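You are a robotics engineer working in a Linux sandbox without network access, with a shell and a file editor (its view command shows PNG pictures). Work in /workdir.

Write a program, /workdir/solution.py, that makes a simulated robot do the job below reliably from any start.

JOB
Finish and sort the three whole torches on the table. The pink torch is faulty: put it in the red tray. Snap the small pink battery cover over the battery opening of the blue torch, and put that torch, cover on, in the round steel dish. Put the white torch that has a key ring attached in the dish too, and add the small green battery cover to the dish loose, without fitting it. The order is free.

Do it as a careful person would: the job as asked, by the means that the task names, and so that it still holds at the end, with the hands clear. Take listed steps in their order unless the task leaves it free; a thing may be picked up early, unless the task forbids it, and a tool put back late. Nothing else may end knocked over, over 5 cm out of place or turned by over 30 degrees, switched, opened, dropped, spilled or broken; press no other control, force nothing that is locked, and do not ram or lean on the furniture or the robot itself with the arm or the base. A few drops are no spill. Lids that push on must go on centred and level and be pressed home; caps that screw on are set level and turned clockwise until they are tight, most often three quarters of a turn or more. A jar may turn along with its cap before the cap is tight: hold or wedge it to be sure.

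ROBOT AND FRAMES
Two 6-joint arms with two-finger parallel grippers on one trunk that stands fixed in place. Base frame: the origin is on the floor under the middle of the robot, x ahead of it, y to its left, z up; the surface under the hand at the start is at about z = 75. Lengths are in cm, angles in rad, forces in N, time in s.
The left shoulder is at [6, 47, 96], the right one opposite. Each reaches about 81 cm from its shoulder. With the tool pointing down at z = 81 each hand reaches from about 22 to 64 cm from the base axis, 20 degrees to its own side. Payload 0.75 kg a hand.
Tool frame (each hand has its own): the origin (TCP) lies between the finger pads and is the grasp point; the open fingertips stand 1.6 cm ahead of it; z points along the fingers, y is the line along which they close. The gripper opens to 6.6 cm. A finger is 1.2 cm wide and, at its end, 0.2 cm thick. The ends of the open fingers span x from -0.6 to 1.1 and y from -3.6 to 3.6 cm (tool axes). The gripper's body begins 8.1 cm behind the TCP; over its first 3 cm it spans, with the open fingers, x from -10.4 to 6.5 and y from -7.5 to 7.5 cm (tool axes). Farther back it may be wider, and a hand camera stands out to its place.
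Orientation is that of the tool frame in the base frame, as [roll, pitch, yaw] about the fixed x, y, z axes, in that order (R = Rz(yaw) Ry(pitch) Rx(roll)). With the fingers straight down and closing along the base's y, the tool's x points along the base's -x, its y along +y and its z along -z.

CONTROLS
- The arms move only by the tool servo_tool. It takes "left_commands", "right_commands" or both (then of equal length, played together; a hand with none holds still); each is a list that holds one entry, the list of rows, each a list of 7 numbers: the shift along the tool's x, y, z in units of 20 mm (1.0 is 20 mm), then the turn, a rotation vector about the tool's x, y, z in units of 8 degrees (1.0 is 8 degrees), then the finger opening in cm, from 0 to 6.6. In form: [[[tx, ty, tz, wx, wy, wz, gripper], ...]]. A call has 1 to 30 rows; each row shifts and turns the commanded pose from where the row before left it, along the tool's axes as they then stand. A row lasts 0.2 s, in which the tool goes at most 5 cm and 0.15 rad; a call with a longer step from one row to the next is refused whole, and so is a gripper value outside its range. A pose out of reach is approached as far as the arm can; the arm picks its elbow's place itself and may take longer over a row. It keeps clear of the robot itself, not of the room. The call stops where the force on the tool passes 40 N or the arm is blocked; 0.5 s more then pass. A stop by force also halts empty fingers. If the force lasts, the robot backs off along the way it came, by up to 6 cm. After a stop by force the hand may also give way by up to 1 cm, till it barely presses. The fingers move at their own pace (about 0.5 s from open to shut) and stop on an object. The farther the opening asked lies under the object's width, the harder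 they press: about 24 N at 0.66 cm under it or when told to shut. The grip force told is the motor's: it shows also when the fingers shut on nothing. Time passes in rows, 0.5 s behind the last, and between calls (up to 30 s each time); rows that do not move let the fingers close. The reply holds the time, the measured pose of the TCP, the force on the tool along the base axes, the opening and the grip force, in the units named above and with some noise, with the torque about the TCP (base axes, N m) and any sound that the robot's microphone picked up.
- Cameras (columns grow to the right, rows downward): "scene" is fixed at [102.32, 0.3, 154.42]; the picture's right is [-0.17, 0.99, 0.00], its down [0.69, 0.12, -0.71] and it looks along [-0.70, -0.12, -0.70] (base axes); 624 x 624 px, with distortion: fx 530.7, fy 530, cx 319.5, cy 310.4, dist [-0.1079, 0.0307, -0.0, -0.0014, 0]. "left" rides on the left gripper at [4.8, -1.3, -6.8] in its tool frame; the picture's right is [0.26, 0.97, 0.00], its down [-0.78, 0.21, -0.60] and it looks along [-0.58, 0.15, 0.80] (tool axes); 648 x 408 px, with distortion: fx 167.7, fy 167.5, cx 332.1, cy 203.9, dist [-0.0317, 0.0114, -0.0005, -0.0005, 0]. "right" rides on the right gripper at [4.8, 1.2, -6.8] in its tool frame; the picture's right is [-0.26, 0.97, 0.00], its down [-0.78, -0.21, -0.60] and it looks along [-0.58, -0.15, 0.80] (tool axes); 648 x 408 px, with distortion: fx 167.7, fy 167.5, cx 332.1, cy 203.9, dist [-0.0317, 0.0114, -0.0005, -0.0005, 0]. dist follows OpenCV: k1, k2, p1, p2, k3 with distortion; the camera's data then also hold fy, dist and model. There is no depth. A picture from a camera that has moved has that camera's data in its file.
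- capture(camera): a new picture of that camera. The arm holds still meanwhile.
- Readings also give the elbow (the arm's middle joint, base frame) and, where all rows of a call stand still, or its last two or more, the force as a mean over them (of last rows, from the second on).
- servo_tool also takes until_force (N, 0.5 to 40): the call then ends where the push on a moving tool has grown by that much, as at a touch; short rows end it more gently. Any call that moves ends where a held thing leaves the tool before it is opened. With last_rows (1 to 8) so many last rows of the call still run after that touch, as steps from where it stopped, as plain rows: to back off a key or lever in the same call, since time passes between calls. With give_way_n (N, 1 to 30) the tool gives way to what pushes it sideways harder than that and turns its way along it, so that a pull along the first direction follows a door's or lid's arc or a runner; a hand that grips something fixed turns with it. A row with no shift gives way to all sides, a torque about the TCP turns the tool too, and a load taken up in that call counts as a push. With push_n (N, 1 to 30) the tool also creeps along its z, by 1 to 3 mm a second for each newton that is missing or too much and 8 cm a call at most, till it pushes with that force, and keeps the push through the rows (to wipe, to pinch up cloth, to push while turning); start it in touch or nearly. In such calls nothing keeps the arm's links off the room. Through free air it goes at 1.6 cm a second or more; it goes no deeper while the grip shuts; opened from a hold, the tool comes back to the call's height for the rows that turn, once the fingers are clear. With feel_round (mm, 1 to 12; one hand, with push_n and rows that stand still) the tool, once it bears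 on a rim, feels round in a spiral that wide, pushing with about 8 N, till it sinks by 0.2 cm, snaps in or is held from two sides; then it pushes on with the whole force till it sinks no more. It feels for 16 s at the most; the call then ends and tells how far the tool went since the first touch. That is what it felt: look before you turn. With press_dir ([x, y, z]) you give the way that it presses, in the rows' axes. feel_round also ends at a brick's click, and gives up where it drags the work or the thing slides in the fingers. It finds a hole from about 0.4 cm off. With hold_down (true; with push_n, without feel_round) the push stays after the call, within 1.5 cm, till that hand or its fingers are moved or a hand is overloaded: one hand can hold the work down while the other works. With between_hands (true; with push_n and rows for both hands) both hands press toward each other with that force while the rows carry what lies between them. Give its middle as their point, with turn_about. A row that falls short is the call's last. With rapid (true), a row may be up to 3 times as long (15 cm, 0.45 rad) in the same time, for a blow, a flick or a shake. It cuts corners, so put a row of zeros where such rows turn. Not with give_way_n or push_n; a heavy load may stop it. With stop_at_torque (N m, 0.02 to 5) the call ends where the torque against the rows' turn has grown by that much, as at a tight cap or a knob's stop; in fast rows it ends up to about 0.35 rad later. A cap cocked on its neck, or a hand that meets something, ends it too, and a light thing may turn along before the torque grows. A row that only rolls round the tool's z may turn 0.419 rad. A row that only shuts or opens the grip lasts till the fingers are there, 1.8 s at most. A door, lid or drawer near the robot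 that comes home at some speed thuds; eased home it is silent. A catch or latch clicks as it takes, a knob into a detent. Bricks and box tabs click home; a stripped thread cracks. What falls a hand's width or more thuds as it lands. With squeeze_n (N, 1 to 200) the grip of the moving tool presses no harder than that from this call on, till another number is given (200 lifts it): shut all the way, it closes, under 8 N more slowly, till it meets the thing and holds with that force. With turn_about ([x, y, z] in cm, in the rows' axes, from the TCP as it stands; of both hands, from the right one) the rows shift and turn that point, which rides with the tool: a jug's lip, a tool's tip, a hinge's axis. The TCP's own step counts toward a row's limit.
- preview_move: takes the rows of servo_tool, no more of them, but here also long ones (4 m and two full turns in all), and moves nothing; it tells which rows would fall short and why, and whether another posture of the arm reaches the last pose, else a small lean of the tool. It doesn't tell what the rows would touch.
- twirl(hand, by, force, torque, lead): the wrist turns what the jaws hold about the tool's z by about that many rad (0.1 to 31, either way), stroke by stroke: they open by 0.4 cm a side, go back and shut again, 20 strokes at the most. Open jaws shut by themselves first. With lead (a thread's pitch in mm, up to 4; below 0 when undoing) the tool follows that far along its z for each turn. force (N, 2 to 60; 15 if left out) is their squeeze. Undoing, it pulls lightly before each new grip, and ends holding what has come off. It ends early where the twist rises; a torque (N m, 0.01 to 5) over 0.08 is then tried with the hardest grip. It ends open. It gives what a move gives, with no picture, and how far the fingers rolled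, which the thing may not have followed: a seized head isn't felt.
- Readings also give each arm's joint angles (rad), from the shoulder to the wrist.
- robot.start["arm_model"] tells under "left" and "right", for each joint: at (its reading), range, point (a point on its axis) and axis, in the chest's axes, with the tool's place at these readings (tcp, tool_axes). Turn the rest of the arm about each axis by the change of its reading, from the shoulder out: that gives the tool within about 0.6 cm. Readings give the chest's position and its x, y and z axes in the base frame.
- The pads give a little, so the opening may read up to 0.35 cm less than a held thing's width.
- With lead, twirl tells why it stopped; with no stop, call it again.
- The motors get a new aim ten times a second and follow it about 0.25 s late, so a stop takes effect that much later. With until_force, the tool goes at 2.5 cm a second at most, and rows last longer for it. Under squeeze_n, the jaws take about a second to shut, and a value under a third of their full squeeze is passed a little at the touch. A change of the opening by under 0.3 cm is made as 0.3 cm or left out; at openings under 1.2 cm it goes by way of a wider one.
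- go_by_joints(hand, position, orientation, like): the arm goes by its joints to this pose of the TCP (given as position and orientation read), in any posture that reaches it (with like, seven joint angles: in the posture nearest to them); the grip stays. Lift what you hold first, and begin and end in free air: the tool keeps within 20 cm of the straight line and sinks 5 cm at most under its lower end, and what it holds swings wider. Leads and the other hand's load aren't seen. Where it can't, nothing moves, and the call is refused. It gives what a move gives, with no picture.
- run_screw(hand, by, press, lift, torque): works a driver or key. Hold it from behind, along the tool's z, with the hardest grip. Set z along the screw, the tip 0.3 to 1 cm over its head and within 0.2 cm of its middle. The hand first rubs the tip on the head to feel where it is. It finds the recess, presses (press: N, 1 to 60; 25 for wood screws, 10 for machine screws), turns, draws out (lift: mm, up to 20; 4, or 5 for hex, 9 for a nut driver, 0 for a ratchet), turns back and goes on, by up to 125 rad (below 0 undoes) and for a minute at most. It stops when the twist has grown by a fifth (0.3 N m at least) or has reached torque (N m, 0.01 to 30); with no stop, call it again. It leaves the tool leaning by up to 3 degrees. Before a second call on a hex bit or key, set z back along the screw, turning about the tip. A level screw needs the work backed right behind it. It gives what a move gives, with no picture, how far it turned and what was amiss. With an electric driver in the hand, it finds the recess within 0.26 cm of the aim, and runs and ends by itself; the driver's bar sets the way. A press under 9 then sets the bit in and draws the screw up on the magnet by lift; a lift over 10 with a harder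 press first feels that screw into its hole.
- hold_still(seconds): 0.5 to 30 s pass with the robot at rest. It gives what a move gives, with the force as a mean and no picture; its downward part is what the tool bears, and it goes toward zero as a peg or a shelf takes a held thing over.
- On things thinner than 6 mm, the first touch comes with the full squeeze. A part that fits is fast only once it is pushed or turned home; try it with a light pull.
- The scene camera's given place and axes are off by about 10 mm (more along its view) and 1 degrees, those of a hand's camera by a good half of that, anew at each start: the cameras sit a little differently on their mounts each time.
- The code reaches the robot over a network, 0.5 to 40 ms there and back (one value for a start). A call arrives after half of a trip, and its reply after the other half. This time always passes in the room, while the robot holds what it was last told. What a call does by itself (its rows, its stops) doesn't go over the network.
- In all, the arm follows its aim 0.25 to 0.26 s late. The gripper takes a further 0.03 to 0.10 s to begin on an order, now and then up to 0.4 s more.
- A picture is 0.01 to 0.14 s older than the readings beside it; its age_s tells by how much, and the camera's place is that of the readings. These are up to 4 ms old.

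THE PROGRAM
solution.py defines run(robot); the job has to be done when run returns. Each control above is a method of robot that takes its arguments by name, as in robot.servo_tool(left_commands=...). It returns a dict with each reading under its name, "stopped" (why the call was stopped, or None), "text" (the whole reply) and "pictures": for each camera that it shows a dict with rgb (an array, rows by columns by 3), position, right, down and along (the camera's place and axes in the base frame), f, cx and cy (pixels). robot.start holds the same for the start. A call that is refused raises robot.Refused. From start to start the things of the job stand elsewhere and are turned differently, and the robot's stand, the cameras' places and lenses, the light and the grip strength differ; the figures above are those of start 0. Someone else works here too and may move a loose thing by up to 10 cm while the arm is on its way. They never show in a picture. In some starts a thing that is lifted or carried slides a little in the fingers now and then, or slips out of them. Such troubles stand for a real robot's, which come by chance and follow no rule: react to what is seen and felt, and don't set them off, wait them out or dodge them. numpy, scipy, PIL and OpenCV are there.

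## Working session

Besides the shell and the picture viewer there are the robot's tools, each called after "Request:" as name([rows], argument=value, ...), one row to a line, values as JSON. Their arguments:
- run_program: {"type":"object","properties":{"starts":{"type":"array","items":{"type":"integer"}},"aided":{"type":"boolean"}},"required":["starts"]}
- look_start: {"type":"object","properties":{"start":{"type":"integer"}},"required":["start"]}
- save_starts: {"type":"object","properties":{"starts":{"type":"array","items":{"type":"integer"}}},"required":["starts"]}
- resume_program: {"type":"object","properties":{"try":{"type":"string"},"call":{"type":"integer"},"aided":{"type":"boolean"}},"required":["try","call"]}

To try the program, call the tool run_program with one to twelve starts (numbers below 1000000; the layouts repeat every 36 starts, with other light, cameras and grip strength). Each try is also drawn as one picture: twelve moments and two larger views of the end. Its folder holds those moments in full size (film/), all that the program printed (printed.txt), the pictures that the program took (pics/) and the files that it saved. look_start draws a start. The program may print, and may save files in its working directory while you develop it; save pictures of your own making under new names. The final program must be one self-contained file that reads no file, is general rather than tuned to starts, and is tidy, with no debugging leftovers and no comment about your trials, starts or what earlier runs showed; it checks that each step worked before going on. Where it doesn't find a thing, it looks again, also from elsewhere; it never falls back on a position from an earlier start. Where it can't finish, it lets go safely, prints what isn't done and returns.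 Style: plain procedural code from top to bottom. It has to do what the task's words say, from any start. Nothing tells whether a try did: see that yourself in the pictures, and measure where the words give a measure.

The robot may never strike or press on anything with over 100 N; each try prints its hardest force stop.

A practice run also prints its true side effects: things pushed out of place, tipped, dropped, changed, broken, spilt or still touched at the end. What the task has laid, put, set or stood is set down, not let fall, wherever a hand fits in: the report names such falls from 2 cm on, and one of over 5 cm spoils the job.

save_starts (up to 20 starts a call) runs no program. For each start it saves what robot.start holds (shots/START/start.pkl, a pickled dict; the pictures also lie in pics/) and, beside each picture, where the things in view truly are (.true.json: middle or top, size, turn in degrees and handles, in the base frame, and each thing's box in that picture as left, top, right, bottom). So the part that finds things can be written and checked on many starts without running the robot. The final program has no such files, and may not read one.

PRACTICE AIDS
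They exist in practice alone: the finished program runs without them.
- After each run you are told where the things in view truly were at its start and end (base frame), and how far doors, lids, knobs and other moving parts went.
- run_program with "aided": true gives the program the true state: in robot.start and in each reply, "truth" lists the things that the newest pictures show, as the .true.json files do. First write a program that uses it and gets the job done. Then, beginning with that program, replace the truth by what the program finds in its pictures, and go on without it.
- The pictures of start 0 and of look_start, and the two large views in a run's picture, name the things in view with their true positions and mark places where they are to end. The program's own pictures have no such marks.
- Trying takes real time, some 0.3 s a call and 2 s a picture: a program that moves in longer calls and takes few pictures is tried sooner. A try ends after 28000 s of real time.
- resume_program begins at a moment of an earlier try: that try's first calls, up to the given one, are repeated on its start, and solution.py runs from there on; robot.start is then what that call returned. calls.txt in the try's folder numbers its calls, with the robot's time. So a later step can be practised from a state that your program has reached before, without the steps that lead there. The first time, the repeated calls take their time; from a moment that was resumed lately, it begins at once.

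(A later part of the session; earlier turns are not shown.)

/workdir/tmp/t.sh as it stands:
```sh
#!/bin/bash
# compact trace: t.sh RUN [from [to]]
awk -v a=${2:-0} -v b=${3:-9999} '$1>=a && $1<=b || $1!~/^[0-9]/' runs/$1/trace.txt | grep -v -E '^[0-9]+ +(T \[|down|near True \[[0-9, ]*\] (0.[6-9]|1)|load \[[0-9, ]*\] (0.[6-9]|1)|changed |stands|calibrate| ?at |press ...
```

```bash
cd /workdir; tmp/t.sh 065_start16 27 | head -90; tail -3 runs/065_start16/trace.txt
```

```text
27   sight dish 0.83 <[ 50.15 -19.18  75.  ] [ -1.   0. -13.]>
27   sight tray 0.85 <[29.02 29.63 75.  ] [ 0.  1. 36.]>
27   sight pink torch 0.79 <[46.95 17.85 76.5 ] [  0.   7. 155.]>
27   sight white torch 0.86 <[ 65.07 -22.89  76.2 ] [-98.   0. -69.]>
27   sight blue torch 0.78 <[29.25 -7.51 76.5 ] [ -0.   7. -96.]>
27   sight pink cover 0.93 <[35.16  9.94 75.  ] [-0. -1. 89.]> 0.55 [ 66.04 -44.34]
27   sight green cover 0.9 <[ 28.73 -15.98  75.  ] [ -0.  -1. 110.]>
27 reach pink cover 12.4 0.1
30 confirm pink cover 0.93 [199] <[35.21  9.96 74.99] [ 0. -1. 90.]>
30 pick left pink cover (0, 0, 0, -0.2) 1.27
36  hollow 0.008
40  shut 1.15 1.27 [ 0.06 -0.   -0.08  0.    0.1   0.  ]
40 set down pink cover <[34.  2. 75.] [ 0.  0. 75.]>
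51 reach pink cover 1.3 0.4
54 confirm pink cover 0.95 [150] <[34.07  1.9  74.99] [-0. -1. 74.]>
54 pick left pink cover (180, -40, 0, 0.8) 1.27
60  hollow 0.001
64  shut 1.15 1.27 [ 0.03  0.   -0.07 -0.   -0.2  -0.  ]
64 set down pink cover <[34.    2.   76.85] [180. -77.  45.]>
67  load [62, 67] 0.31 [ 0.06  0.02  0.08 -0.    0.4  -0.1 ]
71  load [13, 0] 0.36 [ 0.06  0.    0.07 -0.    0.4  -0.1 ]
76 FLIPPED
79   sight pink cover 0.92 <[35.    3.37 75.  ] [  -0.   -1. -129.]>
79 reach pink cover 0.3 0.3
82 confirm pink cover 0.83 [219] <[35.18  3.53 75.01] [   0.   -0. -130.]>
82 pick left pink cover (180, 0, 0, -0.2) 1.27
87  near True [119] 0.57 <[35.16  3.47 75.04] [   1.   -2. -130.]>
87  hollow 0.397
88 reach pink cover 100.0 0.3
90 confirm pink cover 0.85 [205] <[35.08  3.41 75.02] [-0.  1. 51.]>
90 pick left pink cover (0, 0, 0, -0.2) 1.27
96  hollow 0.389
100  shut 1.18 1.27 [ 0.07 -0.   -0.11  0.    0.1  -0.  ]
100 set down pink cover <[34.  4. 75.] [ 0.  0. 60.]>
111 reach pink cover 1.3 0.3
114 confirm pink cover 0.89 [168] <[34.27  3.77 75.01] [  -0.   -1. -118.]>
114 pick left pink cover (0, 40, 0, -0.8) 1.27
120  hollow 0.238
123  shut 1.1 1.27 [ 0.    0.   -0.04 -0.   -0.   -0.  ]
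123 set down pink cover <[36.    0.   76.85] [ 180.   77. -105.]>
125 lost pink cover 0.38
130   sight pink cover 0.92 <[39.48 -1.77 75.  ] [-1.  1. 19.]>
130 reach pink cover 0.4 0.4
133 confirm pink cover 0.8 [178] <[39.79 -1.48 75.01] [  -0.   -0. -164.]>
133 pick right pink cover (180, -12, 0, -0.2) 1.27
139  hollow 0.164
140 reach pink cover 4.3 0.4
142 confirm pink cover 0.92 [242] <[39.92 -1.42 75.  ] [ 0.  1. 17.]>
142 pick right pink cover (0, 40, 0, -0.8) 1.27
148  hollow 0.191
152  shut 0.35 1.27 [ 0.03  0.   -0.08 -0.   -0.2   0.  ]
157   sight pink cover 0.93 <[40.19 -1.95 75.  ] [-0.  1. 25.]>
157 reach pink cover 0.4 0.4
160 confirm pink cover 0.8 [173] <[40.53 -1.62 75.01] [  -0.   -0. -157.]>
160 pick right pink cover (180, -12, 0, -0.2) 1.27
166  hollow 0.162
167 reach pink cover 11.7 0.4
169 confirm pink cover 0.8 [172] <[40.53 -1.6  75.01] [  -0.   -0. -157.]>
169 pick right pink cover (180, -12, 0, -0.2) 1.27
174  hollow 0.136
178  shut 1.18 1.27 [-0.14  0.   -0.11 -0.   -0.3  -0.  ]
178 set down pink cover <[ 38. -12.  75.] [  0.   0. 105.]>
179 !! stopped in row 21 (right hand): the held thing left the tool
179 lost pink cover 0.0
184   sight pink cover 0.91 <[ 41.64 -11.27  75.  ] [ -0.   1. -82.]>
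184 reach pink cover 0.2 0.2
187 confirm pink cover 0.78 [189] <[ 41.85 -10.71  75.01] [  0.   1. -82.]>
187 pick right pink cover (0, 0, 0, -0.2) 1.27
193  hollow 0.216
194 reach pink cover 1.2 0.2
199 confirm pink cover 0.93 [192] <[ 41.82 -11.13  75.  ] [ -0.   1. -84.]>
199 pick left pink cover (0, 40, 0, -0.8) 1.27
205  hollow 0.248
209  shut 0.35 1.27 [-0.11  0.   -0.17 -0.   -0.3  -0.  ]
214   sight pink torch 0.81 <[48.58 22.   76.5 ] [  0.   7. 162.]>
214   sight blue torch 0.79 <[29.25 -7.5  76.5 ] [ -0.   7. -96.]>
214   sight pink cover 0.92 <[ 42.11 -12.18  75.  ] [ 0. -1. 94.]>
214 SORTED blue torch False False
214 reach pink cover 0.2 0.2
217 confirm pink cover 0.79 [183] <[ 42.26 -11.73  75.01] [-0. -1. 92.]>
217 pick right pink cover (180, 0, 0, -0.2) 1.27
223  hollow 0.263
224 reach pink cover 1.7 0.2
229 confirm pink cover 0.94 [194] <[ 42.27 -11.91  75.  ] [ -0.   1. -87.]>
229 reach pink cover 0.2 0.2
234 confirm pink cover 0.81 [198] <[ 42.26 -11.74  75.01] [-0. -0. 92.]>
234 pick right pink cover (180, 0, 0, -0.2) 1.27
237  near True [172] 0.58 <[ 42.26 -11.7   75.02] [-0. -1. 93.]>
240  hollow 0.256
241 reach pink cover 1.7 0.2
839   changed green cover 0.0
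839 SORTED blue torch False False
839 real time 1337
```

```bash
cd /workdir; ls; wc -l dev/*.py; cat mk.sh; cat dev/job.py
```

```text
__pycache__
dev
dev_030
dev_050
dev_051
dev_064
mk.sh
pics
runs
shots
solution.py
start0
tmp
   311 dev/act.py
   214 dev/arm.py
    42 dev/base.py
    43 dev/col.py
    10 dev/crop.py
    38 dev/e1.py
    57 dev/e10.py
    60 dev/e11.py
    24 dev/e12.py
    25 dev/e2.py
    29 dev/e3.py
    31 dev/e4.py
    13 dev/e5.py
    29 dev/e6.py
    61 dev/e7.py
    19 dev/e8.py
    20 dev/e9.py
   113 dev/find.py
    71 dev/fing.py
     6 dev/flip.py
   106 dev/geo.py
    21 dev/hg.py
    30 dev/hook.py
    25 dev/hook2.py
   267 dev/job.py
    40 dev/kin.py
    87 dev/models.py
    11 dev/mont.py
     1 dev/only.py
   185 dev/plan.py
   141 dev/reg.py
    79 dev/see.py
    91 dev/shape.py
    78 dev/spy.py
    26 dev/util.py
    29 dev/x1.py
    27 dev/x2.py
    14 dev/x3.py
    21 dev/x4.py
     9 dev/x5.py
    11 dev/x6.py
     5 dev/x7.py
    23 dev/x8.py
  2543 total
#!/bin/bash
cd /workdir/dev; cat geo.py kin.py arm.py reg.py fing.py shape.py models.py col.py find.py see.py plan.py act.py job.py spy.py ${1:+$1.py} > ../solution.py; cd ..; python -m py_compile solution.py


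# ---------------------------------------------------------------- fitting the cover
# The right hand (the holder) keeps the torch standing on the table and watches; the left one (the placer)
# lays the cover on the opening, lets go of it and presses it home with its shut fingertips.

def cover_is_on(world):
    """The cover snaps as it goes home and pops as it comes off."""
    sounds = [word for line in world["sounds"] for word in line.replace(",", " ").split() if word in ("snap", "pop")]
    return sounds[-1:] == ["snap"]


def work_places(world):
    """Poses in which the torch can stand while one hand holds it and the other fetches and presses the cover."""
    placer, holder = world["arms"]
    torch, cover = world["things"]["blue torch"], world["things"]["pink cover"]
    holding, placing = make_grip(torch, STANDING, FROM_TAIL[0]), make_grip(cover, cover["pose"], FROM_SQUARE_END[0])
    holder_points, placer_points = hand_points(holding["opening"]), hand_points(placing["opening"])
    fetching = cKDTree(np.vstack([carry(backed(cover["pose"] @ placing["tool"], back), placer_points)
                                  for back in (0, HOVER)]))

    def working(pose, tree):
        held, pressed = pose @ holding["tool"], frame([-1, 0, -2.5]) @ pose @ SEAT @ placing["tool"]
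        body = np.vstack([carry(pose, TORCH["skin"]), carry(held, holder_points)])
        cost = (pose_cost(placer, pressed, placer_points, tree) + 0.5 * crowding(tree, body, 2.0)
                + crowding(fetching, body, 4.0) + abs(heading(pose) - np.pi / 2)
                + 0.2 * max(pose[1, 3] + 5 - cover["pose"][1, 3], 0))
        return cost, [(placer, pose @ SEAT @ placing["tool"])]

    return table_places(world, torch, STANDING, np.radians([60, 75, 90, 105]), working)


def take_by_tail(world, holder):
    """Gets the blue torch into the holder's fingers with its opening free. Where the torch lies on its side
    or points the wrong way for that, it is first stood on its lens."""
    torch = world["things"]["blue torch"]
    for _ in range(6):
        if torch["pose"] is None and not find(world, torch):
            return False
        if is_lying(torch["pose"]) or easiest_arm(world, torch, [holder], FROM_TAIL)[0] > 4:
            arm = bring_in_reach(world, torch, world["arms"], UPENDING,
                                 lambda: places_to_take(world, torch, rest_of(torch, torch["pose"]), holder, FROM_TAIL[0]))
            if arm is not None and pick(world, arm, torch, UPENDING):
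                set_down(world, arm, places_to_take(world, torch, ON_LENS, holder, FROM_TAIL[0]))
        elif pick(world, holder, torch, FROM_TAIL):
            view = measure_load(world, holder)[0]
            trace(" window", darkness(view, torch, holder["load"]["pose"], [-1, 0, 1.53], [1.6, 0, 1.3]))
            if darkness(view, torch, holder["load"]["pose"], [-1, 0, 1.53], [1.6, 0, 1.3]) > 0.25:
                return True
            set_down(world, holder, table_places(world, torch, STANDING))
    return False


def brace_torch(world, holder):
    """Takes the blue torch by its tail and presses it lightly onto the table at a good place to work."""
    if not (take_by_tail(world, holder) and lower_onto(world, holder, place_on_table(world, holder, work_places(world)))):
        return False
    move(holder, raised(tool_pose(holder), -0.4))
    send(holder, [raised(holder["aim"], -0.4)] * 2)
    return measure_load(world, holder)[1] > 0.6 and still_holds(holder)


def cover_on_torch(holder, guess):
    """The cover's pose in the torch's frame as the holder's camera sees it, or None."""
    view = snap_view(holder)
    view["pose"] = inv(holder["load"]["pose"]) @ holder["mount"]
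    pose, share = fit_pose(COVER, guess, [view], pinkness, [0.4, 0.4, 0.005, 0.002, 0.002, 0.08], (8, 4, 2, 2))
    trace(" cover", round(share, 2), gap(SEAT, guess), gap(SEAT, pose))
    return pose if share > 0.3 else None


def lay_cover(world, holder, placer):
    """Lowers the held cover onto the opening and lets go of it there; returns its pose on the torch, or None."""
    torch = holder["load"]["thing"]["pose"]
    for height in (1.2, 0.6, 0.25, 0.15, 0.15, 0.15):
        goal = torch @ frame([0, 0, height]) @ SEAT @ inv(placer["load"]["pose"])
        if height > 1:
            settle(placer, goal, 0.1, 2)
            measure_load(world, placer, image=pinkness)
        else:
            creep(placer, goal)
        if not (still_holds(placer) and still_holds(holder)):
            return None
        believed = inv(torch) @ tool_pose(placer) @ placer["load"]["pose"]
        seen = cover_on_torch(holder, believed)
        if seen is None:
            return None
        placer["drift"][:3] += torch[:3, :3] @ (seen[:3, 3] - believed[:3, 3])
        if height < 0.3 and np.linalg.norm(gap(SEAT, seen)[:2]) < 0.1:
            break
    send(placer, [raised(placer["aim"], -0.15), raised(placer["aim"], -0.3)])
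    set_grip(placer, placer["opening"] + 0.6)
    placer["load"] = None
    move(placer, raised(tool_pose(placer), 1.2))
    return cover_on_torch(holder, frame([*seen[:2, 3], SEAT[2, 3]]))


def press_cover(world, holder, placer, seen):
    """Presses the loose cover over the torch's crest, with the fingertips a little apart so that it can't roll
    out from under them. Returns its pose on the torch afterwards, or None."""
    torch, facing = holder["load"]["thing"]["pose"], tool_pose(placer)[:3, :3]
    touching = frame(carry(torch, [SEAT[0, 3] - 0.2, seen[1, 3] / 2, SEAT[2, 3] + COVER_TOP]) - facing @ [-0.5, 0, TIP], facing)
    set_grip(placer, 0.7)
    settle(placer, raised(touching, 0.6))
    creep(placer, raised(touching, 0.15))
    jacobian = forward(placer["chain"], placer["joints"])[1]
    down = jacobian @ (jacobian[2] / [1, 1, 1, 0.3, 0.3, 0.3])        # the step of the aim that pushes straight down
    down /= -down[2]
    lowest = placer["read"][2, 3] - 0.7
    for _ in range(18):
        through = send(placer, [nudged(placer["aim"], down * depth) for depth in (0.2, 0.4)])
        trace(" press", placer["force"][2], gap(touching, tool_pose(placer))[:3], holder["read"][:3, 3])
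        if cover_is_on(world) or not through or placer["force"][2] > 26 or placer["read"][2, 3] < lowest:
            break
        if placer["force"][2] > 9:
            lowest = max(lowest, placer["read"][2, 3] - 0.25)
    move(placer, raised(tool_pose(placer), 1.5))
    return cover_on_torch(holder, seen)


def retake_cover(holder, placer, load, seen):
    """Takes the loose cover off the torch in the grip that laid it there; tells whether it is held."""
    tool = holder["load"]["thing"]["pose"] @ seen @ inv(load["pose"])
    set_grip(placer, load["width"] + 1)
    settle(placer, raised(tool, 0.8))
    creep(placer, tool)
    set_grip(placer, 0, load["thing"]["squeeze"])
    placer["load"] = load
    move(placer, raised(tool_pose(placer), 1.2))
    return still_holds(placer)


def seat_cover(world, holder, placer):
    """Lays the held cover on the torch and presses it, anew while it lies askew or doesn't snap."""
    load = placer["load"]
    for tries_left in (2, 1, 0):
        seen = lay_cover(world, holder, placer)
        if seen is not None and not cover_is_on(world):
            off = np.abs(gap(SEAT, seen) - [0.09, 0, 0, 0, 0, 0])
            if np.all(off[[0, 1, 5]] < [0.25, 0.17, 0.2]) or not tries_left:
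                seen = press_cover(world, holder, placer, seen)
        if cover_is_on(world) or seen is None or not retake_cover(holder, placer, load, seen):
            return


def turn_over(world, cover):
    """Stands a cover that lies hollow side up on one end, a little past upright, and lets it tip over."""
    arm = bring_in_reach(world, cover, world["arms"], OVERTURNING,
                         lambda: places_to_take(world, cover, np.eye(4), world["arms"][0], OVERTURNING[0]))
    if arm is not None and pick(world, arm, cover, OVERTURNING):
        set_down(world, arm, [place for rest in TIPPING for place in table_places(world, cover, rest, ALL_ROUND)])
        cover["pose"] = None


def ready_cover(world, placer):
    """Sees to it that the pink cover lies dome up where the placer can take it; tells whether it does."""
    cover = world["things"]["pink cover"]
    for _ in range(4):
        arm = bring_in_reach(world, cover, world["arms"], BY_THE_EDGES)
        if arm is None:
            return False
        if come_close(world, arm, cover, BY_THE_EDGES):
            withdraw(arm)
            if not cover["hollow up"]:
                return bool(bring_in_reach(world, cover, [placer], FROM_SQUARE_END,
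                                           lambda: places_to_take(world, cover, np.eye(4), placer, FROM_SQUARE_END[0])))
            turn_over(world, cover)
    return False


def fit_cover(world):
    """One try at snapping the pink cover on. If it works, the holder is left with the torch in its fingers."""
    placer, holder = world["arms"]
    torch, cover = world["things"]["blue torch"], world["things"]["pink cover"]
    torch["shape"] = OPEN_TORCH
    if (ready_cover(world, placer) and brace_torch(world, holder)
            and pick(world, placer, cover, FROM_SQUARE_END) and not cover["hollow up"]
            and carry_over(placer, torch["pose"] @ frame([4, 0, 1.8]) @ SEAT @ inv(placer["load"]["pose"]))):
        measure_load(world, placer, image=pinkness)
        save(world, "ahead")  # trace
        seat_cover(world, holder, placer)
        cover["pose"] = None
    put_back(world, placer)
    park(placer)
    if cover_is_on(world):
        torch["shape"] = TORCH
    elif still_holds(holder) and carry_over(holder, frame([0, -15, 0]) @ tool_pose(holder)):
        if cover["pose"] is None:
            sight(world, scene_view(world), cover)
        set_down(world, holder, places_to_take(world, torch, ON_LENS, holder, FROM_TAIL[0]))


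# ---------------------------------------------------------------- the job

def deliver(world, thing, vessel, aside):
    """One try at bringing a thing into a vessel; tells whether it was let go there."""
    if vessel["pose"] is None and not find(world, vessel):
        return False
    arm = next((arm for arm in world["arms"] if arm["load"]), None)
    if arm is None:
        reaches = [np.linalg.norm(vessel["pose"][:2, 3] - arm["chain"]["points"][0, :2]) for arm in world["arms"]]
        arms = [arm for arm, reach in zip(world["arms"], reaches) if reach <= max(min(reaches), 65)]
        styles = BY_THE_EDGES if thing["flat"] else BY_THE_HEAD
        arm = bring_in_reach(world, thing, arms, styles, lambda: table_places(world, thing, rest_of(thing, thing["pose"])))
        if arm is None or not pick(world, arm, thing, styles):
            return False
    return put_in(world, arm, vessel, aside)


def take_stock(world):
    """Frees and parks the hands, and looks anew for each thing whose place has changed in the scene picture."""
    for arm in world["arms"]:
        put_back(world, arm)
        park(arm)
    before, world["view"] = world["view"], scene_view(world)
    world.setdefault("first view", world["view"])
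    for thing in world["things"].values():
        known = thing["pose"] is not None
        if known and not has_changed(before, world["view"], thing) or thing["name"] == "pink cover" and cover_is_on(world):
            continue
        if sight(world, world["view"], thing):
            if thing["vessel"] and not is_within(thing, thing["vessel"]):
                thing["vessel"] = None
        elif not (thing["vessel"] or known and "rim share" in thing and stands_there(world["view"], thing)):
            thing["pose"] = None


def sort_thing(world, thing, vessel, aside):
    """One try at a thing. It counts as in its vessel once something new shows there and the thing nowhere else."""
    needs_cover = thing["name"] == "blue torch"
    if needs_cover and not cover_is_on(world):
        fit_cover(world)
    ready = not needs_cover or cover_is_on(world)
    let_go_there = ready and deliver(world, thing, vessel, aside)
    before, left_at, thing["pose"] = world["view"], thing["pose"], None
    take_stock(world)
    if ready and vessel["pose"] is not None and has_changed(before, world["view"], vessel):
        if thing["pose"] is None and (let_go_there or not find(world, thing)):
            thing["pose"] = left_at if let_go_there else vessel["pose"]
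            thing["vessel"] = vessel
        elif is_within(thing, vessel):
            thing["vessel"] = vessel
    trace("SORTED", thing["name"], let_go_there, bool(thing["vessel"]))
    save(world, "after%d" % len(LOG))  # trace


def run(robot):
    sounds = []
    world = {"robot": robot, "sounds": sounds, "things": make_things(), "view": None,
             "arms": [make_arm(robot, side, sounds) for side in ("left", "right")]}
    survey(world)
    take_stock(world)
    things = world["things"]
    goals = [(things["pink torch"], things["tray"], 0), (things["green cover"], things["dish"], 0),
             (things["white torch"], things["dish"], 1.8), (things["blue torch"], things["dish"], -2.0)]
    goals = [goal for goal in goals if goal[0]["name"] not in SKIP]  # trace
    for _ in range(3):
        for thing, vessel, aside in goals:
            for _ in range(3):
                if not thing["vessel"] or thing is things["blue torch"] and not cover_is_on(world):
                    thing["vessel"] = None
                    sort_thing(world, thing, vessel, aside)
    if not cover_is_on(world):
        print("Not done: the pink cover is not on the blue torch.")
    for thing, vessel, _ in goals:
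        if not thing["vessel"]:
            print(f"Not done: the {thing['name']} is not in the {vessel['name']}.")
```

```bash
cd /workdir; cat dev/act.py
```

```text
# ---------------------------------------------------------------- finding, taking and setting down

def is_look_alike(world, view, thing, pose, merit):
    """Whether a sighting is rather another thing of the job, something that lay there while the thing was
    known to be elsewhere, or something that has twice been ruled out."""
    for other in world["things"].values():
        if other is not thing and other["pose"] is not None and "flat" in other and "flat" in thing:
            if other["length"] >= thing["length"] and distance(other["pose"], pose) < 2.2:
                return other["colour"] == thing["colour"] or thing["colour"] == "white"
    if view.get("fixed") and thing["origin"] is not None and distance(thing["origin"], pose) > 4:
        if not has_changed(world["first view"], view, dict(thing, pose=pose)):
            return True
    return sum(distance(place, pose) < 2 and merit < most + 0.08 for most, place in thing["misses"]) >= 2


def sight(world, view, thing, middle=(46, -3), reach=(29, 47), leeway=0.0):
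    """Takes the thing's pose from a picture; tells whether it was there."""
    found = search(view, thing, middle, reach)
    trace("  sight", thing["name"], *[(round(merit, 2), pose if k == 0 else pose[:2, 3]) for k, (merit, pose) in enumerate(found)])
    for merit, pose in found:
        if merit > thing["merit"] - leeway and not is_look_alike(world, view, thing, pose, merit):
            thing["pose"] = pose
            thing["misses"] += 2 * [other for other in found if other[0] < merit - 0.08]
            return True
    return False


def find(world, thing):
    """Looks for a thing all over the table: with the scene camera, then with the hands from several places.
    For a cover, which a vessel's rim can half hide, a poor sighting will do in the end."""
    free, glimpses = [arm for arm in world["arms"] if not arm["load"]], []
    for arm in free:
        park(arm)
    if sight(world, scene_view(world), thing):
        return True
    for arm in free:
        side = 1 if arm["side"] == "left" else -1
        for x, y in ((30, 26), (48, 22), (48, 4), (30, 6)):
            move(arm, hand([x, y * side, 98], -0.5 * side))
            glimpses.append((look(world, arm), thing, (x + 6, (y - 3) * side), 17))
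            if sight(world, *glimpses[-1]):
                park(arm)
                return True
        park(arm)
    if thing.get("flat") and any(sight(world, *glimpse, leeway=0.1) for glimpse in glimpses):
        return True
    thing["pose"], thing["misses"] = None, [miss for miss in thing["misses"] if miss[0] < 1]
    return False


def confirm(world, arm, thing):
    """Measures a thing from close above; forgets its pose if it isn't where it was thought to be."""
    view = look(world, arm)
    if is_on_lens(thing["pose"]):
        pose, merit = refit(view, thing, thing["pose"])
        found = merit > 0.42
    else:
        merit, pose = identify(view, thing, thing["pose"][:2, 3])
        found = merit > 0.6
    trace("confirm", thing["name"], round(merit, 2), view["located"], pose)
    if not found:
        thing["misses"].append((1, thing["pose"]))
    thing["pose"] = pose if found else None
    return found


def withdraw(arm):
    """Backs the open fingers away from where they are."""
    now = tool_pose(arm)
    if not move(arm, backed(now, 4), raised(backed(now, 6), 3)):
        move(arm, raised(tool_pose(arm), 8))


def still_holds(arm):
    """Whether the load is still between the fingers; if not, the hand is cleared and the thing counts as lost."""
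    load = arm["load"]
    if load and arm["opening"] > 0.55 * load["width"]:
        load["thing"]["pose"] = tool_pose(arm) @ load["pose"]
        return True
    if load:
        trace("lost", load["thing"]["name"], arm["opening"])
        load["thing"]["pose"], arm["load"] = None, None
        set_grip(arm, load["width"] + 1.5)
        withdraw(arm)
    return False


def make_way(world, arm):
    """Parks the other hand, unless it holds something."""
    for other in world["arms"]:
        if other is not arm and not other["load"]:
            park(other)


def come_close(world, arm, thing, styles):
    """Brings the open fingers to just short of a thing in the best of the styles, looking at it again and again
    on the way. Returns that grip, or None."""
    make_way(world, arm)
    for glance in range(3):
        grip = best_grip(arm, thing, styles, obstacles(world, thing))[1]
        if grip is None:
            return None
        arm["grip"], hover = grip["opening"], backed(thing["pose"] @ grip["tool"], HOVER)
        if glance and np.linalg.norm(gap(tool_pose(arm), hover) * [1, 1, 1, 10, 10, 10]) < 2.5:
            break
        if not move(arm, hover):
            return fumble(arm, thing, grip)
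        if not confirm(world, arm, thing):
            return None
    trace("pick", arm["side"], thing["name"], str(grip["style"]), round(grip["width"], 2))
    for back, least in ((3.5, 0.4), (0.9 if thing["flat"] else 0.4, 0.2)):
        through = settle(arm, backed(thing["pose"] @ grip["tool"], back), moves=2)
        view = look(world, arm)
        pose, share = refit(view, thing, thing["pose"])
        trace(" near", through, view["located"], round(share, 2), pose)
        pose = pose if share > 0.45 else thing["pose"]
        if not through or share < least or distance(pose, thing["pose"]) > 0.8:
            return fumble(arm, thing, grip)
        thing["pose"] = pose
    if thing["flat"]:
        thing["hollow up"] = hollowness(view, thing["pose"]) > 0.12
        trace(" hollow", round(hollowness(view, thing["pose"]), 3))
    return grip


def fumble(arm, thing, grip):
    """Gives up a grip that went wrong; the thing has to be looked for anew."""
    thing["pose"] = None
    thing["fumbles"].append((arm["side"], grip["style"]))
    set_grip(arm, grip["opening"])
    withdraw(arm)


def take_hold(arm, thing, grip):
    """Goes the last bit and shuts the fingers, which squares the thing up between them. For a cover the
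    fingertips bear on the table, so as to get below its curve. Tells whether the thing is held."""
    tool = thing["pose"] @ grip["tool"]
    if thing["flat"]:
        through = settle(arm, raised(tool, 0.4), moves=2) and move(arm, raised(tool, -0.45))
    else:
        through = settle(arm, tool, 0.1)
    trace(" at", gap(tool_pose(arm), tool), arm["force"])
    slip = gap(inv(grip["tool"]), inv(tool_pose(arm)) @ thing["pose"]) * [1, 0, 1, 0, 1, 0]
    if through:
        set_grip(arm, 0, thing["squeeze"])
    trace(" shut", arm["opening"], round(grip["width"], 2), slip)
    if not through or abs(arm["opening"] + 0.15 - grip["width"]) > 0.15 + 0.25 * grip["width"]:
        fumble(arm, thing, grip)
        return False
    arm["load"] = dict(grip, thing=thing, pose=nudged(inv(grip["tool"]), slip), source=thing["pose"])
    thing["fumbles"], thing["origin"] = [], thing["pose"] if thing["origin"] is None else thing["origin"]
    return True


def pick(world, arm, thing, styles):
    grip = come_close(world, arm, thing, styles)
    return grip is not None and take_hold(arm, thing, grip)


def let_go(arm, room=0.9):
    set_grip(arm, arm["opening"] + room)
    arm["load"] = None
    withdraw(arm)


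def measure_load(world, arm, image=None):
    """Looks, and finds how the load has slid, pivoted and rolled between the pads.
    Returns the picture, posed in the tool's frame, and the share of the load's outline found in it."""
    load, view = arm["load"], dict(look(world, arm), pose=arm["mount"])
    axis = load["pose"][:3, 0] * [1, 0, 1] / np.linalg.norm(load["pose"][::2, 0])
    jaws = frame(load["pose"][:3, 3], np.column_stack([axis, [0, 1, 0], np.cross(axis, [0, 1, 0])]))
    shape, flat = load["thing"]["shape"], load["thing"]["flat"]
    roll = 0.15 if shape is OPEN_TORCH and load["rest"] is STANDING else 0.002
    pose, share = fit_pose(shape, inv(jaws) @ load["pose"], [dict(view, pose=inv(jaws) @ arm["mount"])],
                           image or load["thing"]["image"],
                           [0.4, 0.03, 0.05 if flat else 0.25, roll, 0.02 if flat else 0.15, 0.004], (10, 5, 3, 2, 2))
    trace(" load", view["located"], round(share, 2), gap(np.eye(4), load["tool"] @ jaws @ pose))
    if share > 0.45:
        load["pose"] = jaws @ pose
    return view, share


def carry_over(arm, goal):
    """Lifts the load and carries it to above a tool pose; tells whether it got there in the fingers."""
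    lifted = [raised(pose, max(TABLE + CARRY - lowest_point(arm["load"], pose), 0)) for pose in (tool_pose(arm), goal)]
    through = move(arm, *lifted)
    return still_holds(arm) and through


def lower_onto(world, arm, pose):
    """Carries the load to a pose on the table and keeps hold of it; tells whether it got there."""
    if pose is None or not carry_over(arm, pose @ inv(arm["load"]["pose"])):
        return False
    for height in (1.0, 0.05):
        measure_load(world, arm)
        settle(arm, raised(pose @ inv(arm["load"]["pose"]), height), 0.1)
        if not still_holds(arm):
            return False
    return True


def set_down(world, arm, places):
    """Sets the load down at the best of some places, or else right below; tells whether that went as planned."""
    load = arm["load"]
    pose = place_on_table(world, arm, places)
    trace("set down", load["thing"]["name"], pose)
    planned = lower_onto(world, arm, pose)
    if arm["load"]:
        if not planned:
            move(arm, raised(tool_pose(arm), TABLE + 0.3 - lowest_point(load, tool_pose(arm))))
            load["thing"]["pose"] = None
        move(arm, raised(tool_pose(arm), -0.2))
        relax(arm)
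        let_go(arm, 2.2)
    if planned and load["rest"] is STANDING and not is_on_lens(pose):
        load["thing"]["pose"] = None                # a torch doesn't keep its balance on its narrow side
    load["thing"]["misses"] = []
    return planned


def put_back(world, arm):
    """Frees a hand, if possible where it took its load."""
    if still_holds(arm):
        load = arm["load"]
        set_down(world, arm, [(-5, [], load["source"])] + table_places(world, load["thing"], load["rest"]))


def easiest_arm(world, thing, arms, styles):
    """The cost of taking a thing where it is, and the arm that does it best."""
    tree = obstacles(world, thing)
    return min(((best_grip(arm, thing, styles, tree)[0], arm) for arm in arms), key=lambda pair: pair[0])


def draw_clear(world, cover):
    """Draws a cover away from a wall that leaves no room for a finger, with the fingertips pressed on its back.
    Tells whether there was such a wall."""
    tree, middle = obstacles(world, cover), cover["pose"][:3, 3]
    room, nearest = tree.query(middle + [0, 0, 2])
    away = (middle - tree.data[nearest]) * [1, 1, 0]
    away /= np.linalg.norm(away)
    tools = [hand(middle + 0.2 * away + [0, 0, COVER_TOP + TIP], np.arctan2(away[1], away[0]) + swing) for swing in (0, np.pi)]
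    best = cheapest(approach(arm, tool, hand_points(0.7), tree) for arm in world["arms"] for tool in tools)
    if room > 3.5 or best is None:
        return False
    arm, tool = best[1][0]
    trace("draw", arm["side"], round(best[0], 1), round(room, 1), tool, away)
    make_way(world, arm)
    arm["grip"], cover["pose"] = 0.7, None
    for back in (HOVER, 3.5, 0.8):
        if not settle(arm, backed(tool, back), moves=2):
            break
        look(world, arm)
    else:
        pressing = raised(tool, -0.5)
        move(arm, tool, pressing, frame((5 - room) * away) @ pressing, step=0.5)
        trace(" drawn", gap(tool, tool_pose(arm)), arm["force"])
    withdraw(arm)
    return True


def bring_in_reach(world, thing, arms, styles, places=list):
    """Sees to it that one of these arms can take a thing in one of these styles: where that is awkward, it is
    first moved to the best of places(). Returns that arm, or None."""
    any_style = BY_THE_EDGES if thing["flat"] else BY_THE_HEAD
    for moved in range(4):
        if thing["pose"] is None and not find(world, thing):
            return None
        cost, arm = easiest_arm(world, thing, arms, styles)
        helping_cost, helper = easiest_arm(world, thing, world["arms"], any_style)
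        trace("reach", thing["name"], round(cost, 1), round(helping_cost, 1))
        if thing["flat"] and helping_cost > 4 and moved < 2 and draw_clear(world, thing):
            continue
        if cost < min(helping_cost + 4 * (moved + 1), OUT_OF_REACH):
            return arm
        if not (pick(world, helper, thing, any_style) and set_down(world, helper, places())):
            return None
    return None


def put_in(world, arm, vessel, aside):
    """Sets the load down in a vessel, which is looked at again just before; tells whether it was let go there."""
    seen_at = None
    for _ in range(4):
        if vessel["pose"] is None and not find(world, vessel):
            return False
        goal = place_in_vessel(world, arm, vessel, aside)
        trace("put in", arm["load"]["thing"]["name"], goal)
        if goal is None or not carry_over(arm, goal):
            return False
        if (stands_there(look(world, arm), vessel) or stands_there(scene_view(world), vessel)
                or seen_at is not None and distance(seen_at, vessel["pose"]) < 0.7):
            break
        seen_at, vessel["pose"] = vessel["pose"], None
        if not carry_over(arm, frame([*(MIDDLE - goal[:2, 3]), 0]) @ goal):
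            return False
    else:
        return False
    move(arm, raised(goal, 3.8), raised(goal, 2.7))
    look(world, arm)
    for height in (2.7, 2.1, 1.5, 1.0, 0.5, 0):
        move(arm, raised(goal, height))
        trace(" down", height, gap(tool_pose(arm), raised(goal, height)), arm["force"], arm["opening"])
        if height < 2.5 and tool_pose(arm)[2, 3] - goal[2, 3] - height > 0.3:       # it has landed on something
            relax(arm)
            break
    if not still_holds(arm):
        return False
    let_go(arm)
    return True
```

```bash
cd /workdir; cat dev/plan.py
```

```text
# ---------------------------------------------------------------- planning grips and places
# A grip style is (bearing, pitch, roll, place): the way from the thing's +x in which the hand's camera lies, the
# lean of the fingers toward the thing's +x and toward its +y (all in degrees), and the x at which they take it.

BY_THE_HEAD = [(bearing, pitch, side * roll, place + 0.005 * abs(pitch))       # clear of the torch's button
               for bearing, place in ((0, 2.4), (180, 2.2)) for pitch in (0, 15, -15, 30, -30)
               for side, roll in [(1, 0), *product((1, -1), (8, 15, 21, 26, 30, 34, 38, 42))]]
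BY_THE_EDGES = [*product((0, 180), (0, 12, -12, 24, -24), [0], [-0.2])]
FROM_TAIL = [(0, 40, 0, -1.1)]                   # leaves the battery opening free for the other hand
FROM_SQUARE_END = [(180, -24, 0, -0.2)]          # faces that grip
UPENDING = [*product([0], (24, 32, 40), [0], [-1.1])]      # grips in which a torch can be stood on its lens
OVERTURNING = [(180, -40, 0, 0.8), (0, 40, 0, -0.8)]       # grips in which a cover can be stood on end
HOVER = 9.0                                      # how far back the hand looks before it takes a thing
CARRY = 4.7                                      # height of a carried thing's lowest point
FLOOR = 0.4                                      # height of the vessels' floors
OUT_OF_REACH = 100.0                             # the cost of a pose that can't be had
MIDDLE = np.array([32.0, -2.0])                  # both arms reach here with ease
TRUNK_EDGE = np.array([17.5, 83.3])              # x and z of the upper front edge of the robot's trunk


def hand_points(opening):
    """Points on the fingers and on the gripper's body, in the tool frame."""
    fingers = [(x, side * (opening / 2 + y), TIP - back) for back in np.arange(0, 9.7, 0.6) for side in (-1, 1)
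               for x in np.linspace(-0.5 - min(0.35 * back, 2), 0.5 + 0.17 * back, 3)
               for y in (0, min(0.2 + 0.45 * back, 3))]
    rail = [(x, y, -8.1) for x in (-4, -2, 0, 2.5) for y in np.linspace(-7.5, 7.5, 11)]
    housing = [(x, y, -8.1) for x in np.linspace(-10.4, 6.5, 13) for y in np.linspace(-3, 3, 5)]
    housing += [(-10.4, y, z) for z in (-9.5, -11) for y in np.linspace(-3, 3, 5)]
    return np.array(fingers + rail + housing)


def rest_of(thing, pose):
    """The way of resting that comes nearest to a pose; for a torch on its lens, standing."""
    return STANDING if is_on_lens(pose) else max(thing["rests"], key=lambda rest: rest[2, :3] @ pose[2, :3])


def make_grip(thing, pose, style):
    """The tool's pose in the thing's frame for a grip style, with the thing's width and the opening to come with."""
    rest = rest_of(thing, pose)
    bearing, pitch, roll = np.radians(style[:3])
    facing = turn([roll, 0, 0]) @ hand(np.zeros(3), bearing + np.pi, [pitch, 0])[:3, :3]
    tool = frame(carry(rest, [style[3], 0, 0.12]), facing)
    skin = carry(inv(tool) @ rest, thing["shape"]["skin"])
    width = np.ptp(skin[np.abs(skin[:, 0]) < 0.8, 1])
    opening = width + 1.4 - abs(roll)
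    tool = backed(tool, 0.7)
    lowest = carry(tool, [(x, y * (opening / 2 + 0.2), TIP) for x in (-0.5, 0.5) for y in (-1, 1)])[:, 2].min()
    tool = backed(tool, max((0 if thing["flat"] else 0.25 - 0.4 * abs(roll)) - lowest, 0) / -tool[2, 2])
    return {"tool": inv(rest) @ tool, "width": width, "opening": opening, "rest": rest, "style": style,
            "cost": 1.5 * pitch ** 2 + 10 * roll ** 2}


def is_within(thing, vessel):
    return thing["pose"] is not None and vessel["pose"] is not None and distance(thing["pose"], vessel["pose"]) < 5


def obstacles(world, besides, target=None):
    """A search tree over the known things and the hands that hold one, besides one thing.
    A vessel counts as filled to its rim unless it is the target or has that thing in it."""
    clouds = [np.zeros((1, 3))]
    for thing in world["things"].values():
        if thing["pose"] is not None and thing is not besides:
            clouds.append(carry(thing["pose"], thing["shape"]["skin"]))
            if "mouth" in thing["shape"] and thing is not target and not is_within(besides, thing):
                clouds.append(carry(thing["pose"], thing["shape"]["mouth"]))
    for arm in world["arms"]:
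        if arm["load"] and arm["load"]["thing"] is not besides:
            clouds.append(carry(tool_pose(arm), hand_points(arm["opening"])))
    return cKDTree(np.vstack(clouds))


def crowding(tree, points, margin):
    """The cost of points that come within a margin of the obstacles; the closest one counts most."""
    closeness = np.maximum(1 - tree.query(points, distance_upper_bound=margin)[0] / margin, 0)
    return float((closeness ** 2).sum() + 12 * closeness.max() ** 3)


def pose_cost(arm, pose, points, tree):
    """How awkward a tool pose is: far out, crowded, or with the gripper's body over the table's outskirts."""
    body = carry(pose, points)
    off_trunk = np.linalg.norm(np.maximum(body[:, ::2] - TRUNK_EDGE, 0), axis=1).min()
    if stretch(arm, pose) > 0.985 or off_trunk < 1.2 or body[points[:, 2] < -2, 2].min() < TABLE + 0.8:
        return OUT_OF_REACH
    outlying = np.linalg.norm(carry(pose, [-10, 0, -8])[:2] - MIDDLE) - np.linalg.norm(pose[:2, 3] - MIDDLE)
    return ((max(stretch(arm, pose) - 0.89, 0) / 0.06) ** 2 + max(3 - off_trunk, 0) ** 2
            + 0.02 * (outlying + 16) + crowding(tree, body, 1.0))


def cheapest(options):
    """Of (cost, pairs of an arm and a tool pose, anything) the cheapest whose poses the joints can take, or None."""
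    for option in sorted((option for option in options if option[0] < OUT_OF_REACH), key=lambda option: option[0]):
        if all(joints_for(arm, pose) is not None for arm, pose in option[1]):
            return option
    return None


def approach(arm, tool, points, tree):
    """The cost of taking a thing with the tool at a pose, and the poses that the arm needs for it."""
    cost = 0
    for back in (0, HOVER / 2, HOVER):
        cost = max(cost, pose_cost(arm, backed(tool, back), points, tree)) if cost < OUT_OF_REACH else cost
    return cost, [(arm, tool), (arm, backed(tool, HOVER)), (arm, raised(tool, CARRY))]


def best_grip(arm, thing, styles, tree):
    """The cost of the best of these styles for taking a thing, and that grip. One that was fumbled counts against it."""
    options = []
    for style in styles:
        grip = make_grip(thing, thing["pose"], style)
        cost, needs = approach(arm, thing["pose"] @ grip["tool"], hand_points(grip["opening"]), tree)
        options.append((cost + grip["cost"] + 2.5 * thing["fumbles"].count((arm["side"], style)), needs, grip))
    best = cheapest(options)
    return (best[0], best[2]) if best else (OUT_OF_REACH, None)


def lowest_point(load, tool):
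    return carry(tool @ load["pose"], load["thing"]["shape"]["skin"])[:, 2].min()


def table_places(world, thing, rest, yaws=ALL_ROUND[::2], next_step=lambda pose, tree: (0, [])):
    """Options for a thing's pose on free spots in front of the robot; next_step tells the cost of what is to
    follow there, and the tool poses that it needs."""
    tree, places = obstacles(world, thing), []
    for spot in level_grid((28, -20), (7, 17), 2.0, TABLE).reshape(-1, 3):
        room = tree.query(spot + [0, 0, 2])[0]
        for yaw in yaws if room > 0.5 * thing["length"] + 1.2 else ():
            pose = on_table(*spot[:2], yaw) @ rest
            cost, needs = next_step(pose, tree)
            places.append((cost + 0.04 * np.linalg.norm(spot[:2] - MIDDLE) + 0.2 * max(7 - room, 0), needs, pose))
    return [place for place in places if place[0] < OUT_OF_REACH]


def places_to_take(world, thing, rest, arm, style):
    """Options for a thing's pose at which an arm can then take it in a style, even if it turns a little."""
    grip = make_grip(thing, rest, style)
    points = hand_points(grip["opening"] + 1)

    def taking(pose, tree):
        costs, needs = zip(*(approach(arm, nudged(pose, [0, 0, 0, 0, 0, swing]) @ grip["tool"], points, tree)
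                             for swing in (0, -0.4, 0.4)))
        return max(costs), sum(needs, [])

    return table_places(world, thing, rest, ALL_ROUND, taking)


def place_on_table(world, arm, places):
    """The one of these places at which the arm best sets its load down, or None."""
    load = arm["load"]
    tree, points, options = obstacles(world, load["thing"]), hand_points(arm["opening"] + 2), []
    for cost, needs, pose in places:
        tool = pose @ inv(load["pose"])
        own_cost, own_needs = approach(arm, tool, points, tree)
        turning = np.linalg.norm(gap(tool_pose(arm), tool)[3:])
        options.append((cost + own_cost + 0.1 * turning, own_needs + needs, pose))
    best = cheapest(options)
    return best[2] if best else None


def place_in_vessel(world, arm, vessel, aside):
    """The tool pose for setting the load down in a vessel, pointing away from the arm and `aside` (cm) of the
    middle, or None where the arm doesn't reach it."""
    load = arm["load"]
    tree, points, options = obstacles(world, load["thing"], vessel), hand_points(arm["opening"] + 0.6), []
    middle = vessel["pose"][:2, 3]
    outward = middle - arm["chain"]["points"][0, :2]
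    outward /= np.linalg.norm(outward)
    across = np.array([-outward[1], outward[0]])
    yaw, lean = yaw_and_lean(load["rest"] @ load["tool"])
    for swing in ALL_ROUND:
        for kept, extra in ((1, 0), (0.65, 0), (0.3, 0), (0.3, 0.15), (0.3, 0.3), (0, 0), (0, 0.45)):
            tool = hand(np.zeros(3), yaw + swing, kept * turn([0, 0, swing])[:2, :2] @ lean + extra * outward)
            pose = tool @ load["pose"]
            height = TABLE + FLOOR + 0.2 - lowest_point(load, tool)
            fall = height + pose[2, 3] - TABLE - FLOOR - load["thing"]["level"]
            astray = 3 * (pose[:2, 0] @ across) ** 2 + 0.15 * abs(wrapped(yaw + swing - yaw_and_lean(tool_pose(arm))[0])) + 1.5 * max(fall - 0.4, 0) ** 2
            for step in ((0, 0), (0.8, 0), (-0.8, 0), (0, 0.6), (0, -0.6)) if astray < 6 else ():
                spot = middle + step[0] * outward + (aside + step[1]) * across
                tool = frame([*(spot - pose[:2, 3]), height], tool[:3, :3])
                cost = pose_cost(arm, tool, points, tree) + astray + 0.3 * np.linalg.norm(step)
                cost += 0.3 * crowding(tree, carry(tool @ load["pose"], load["thing"]["shape"]["skin"]), 0.5)
                options.append((cost, [(arm, tool), (arm, raised(tool, CARRY))], tool))
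    best = cheapest(options)
    return best[2] if best else None
```

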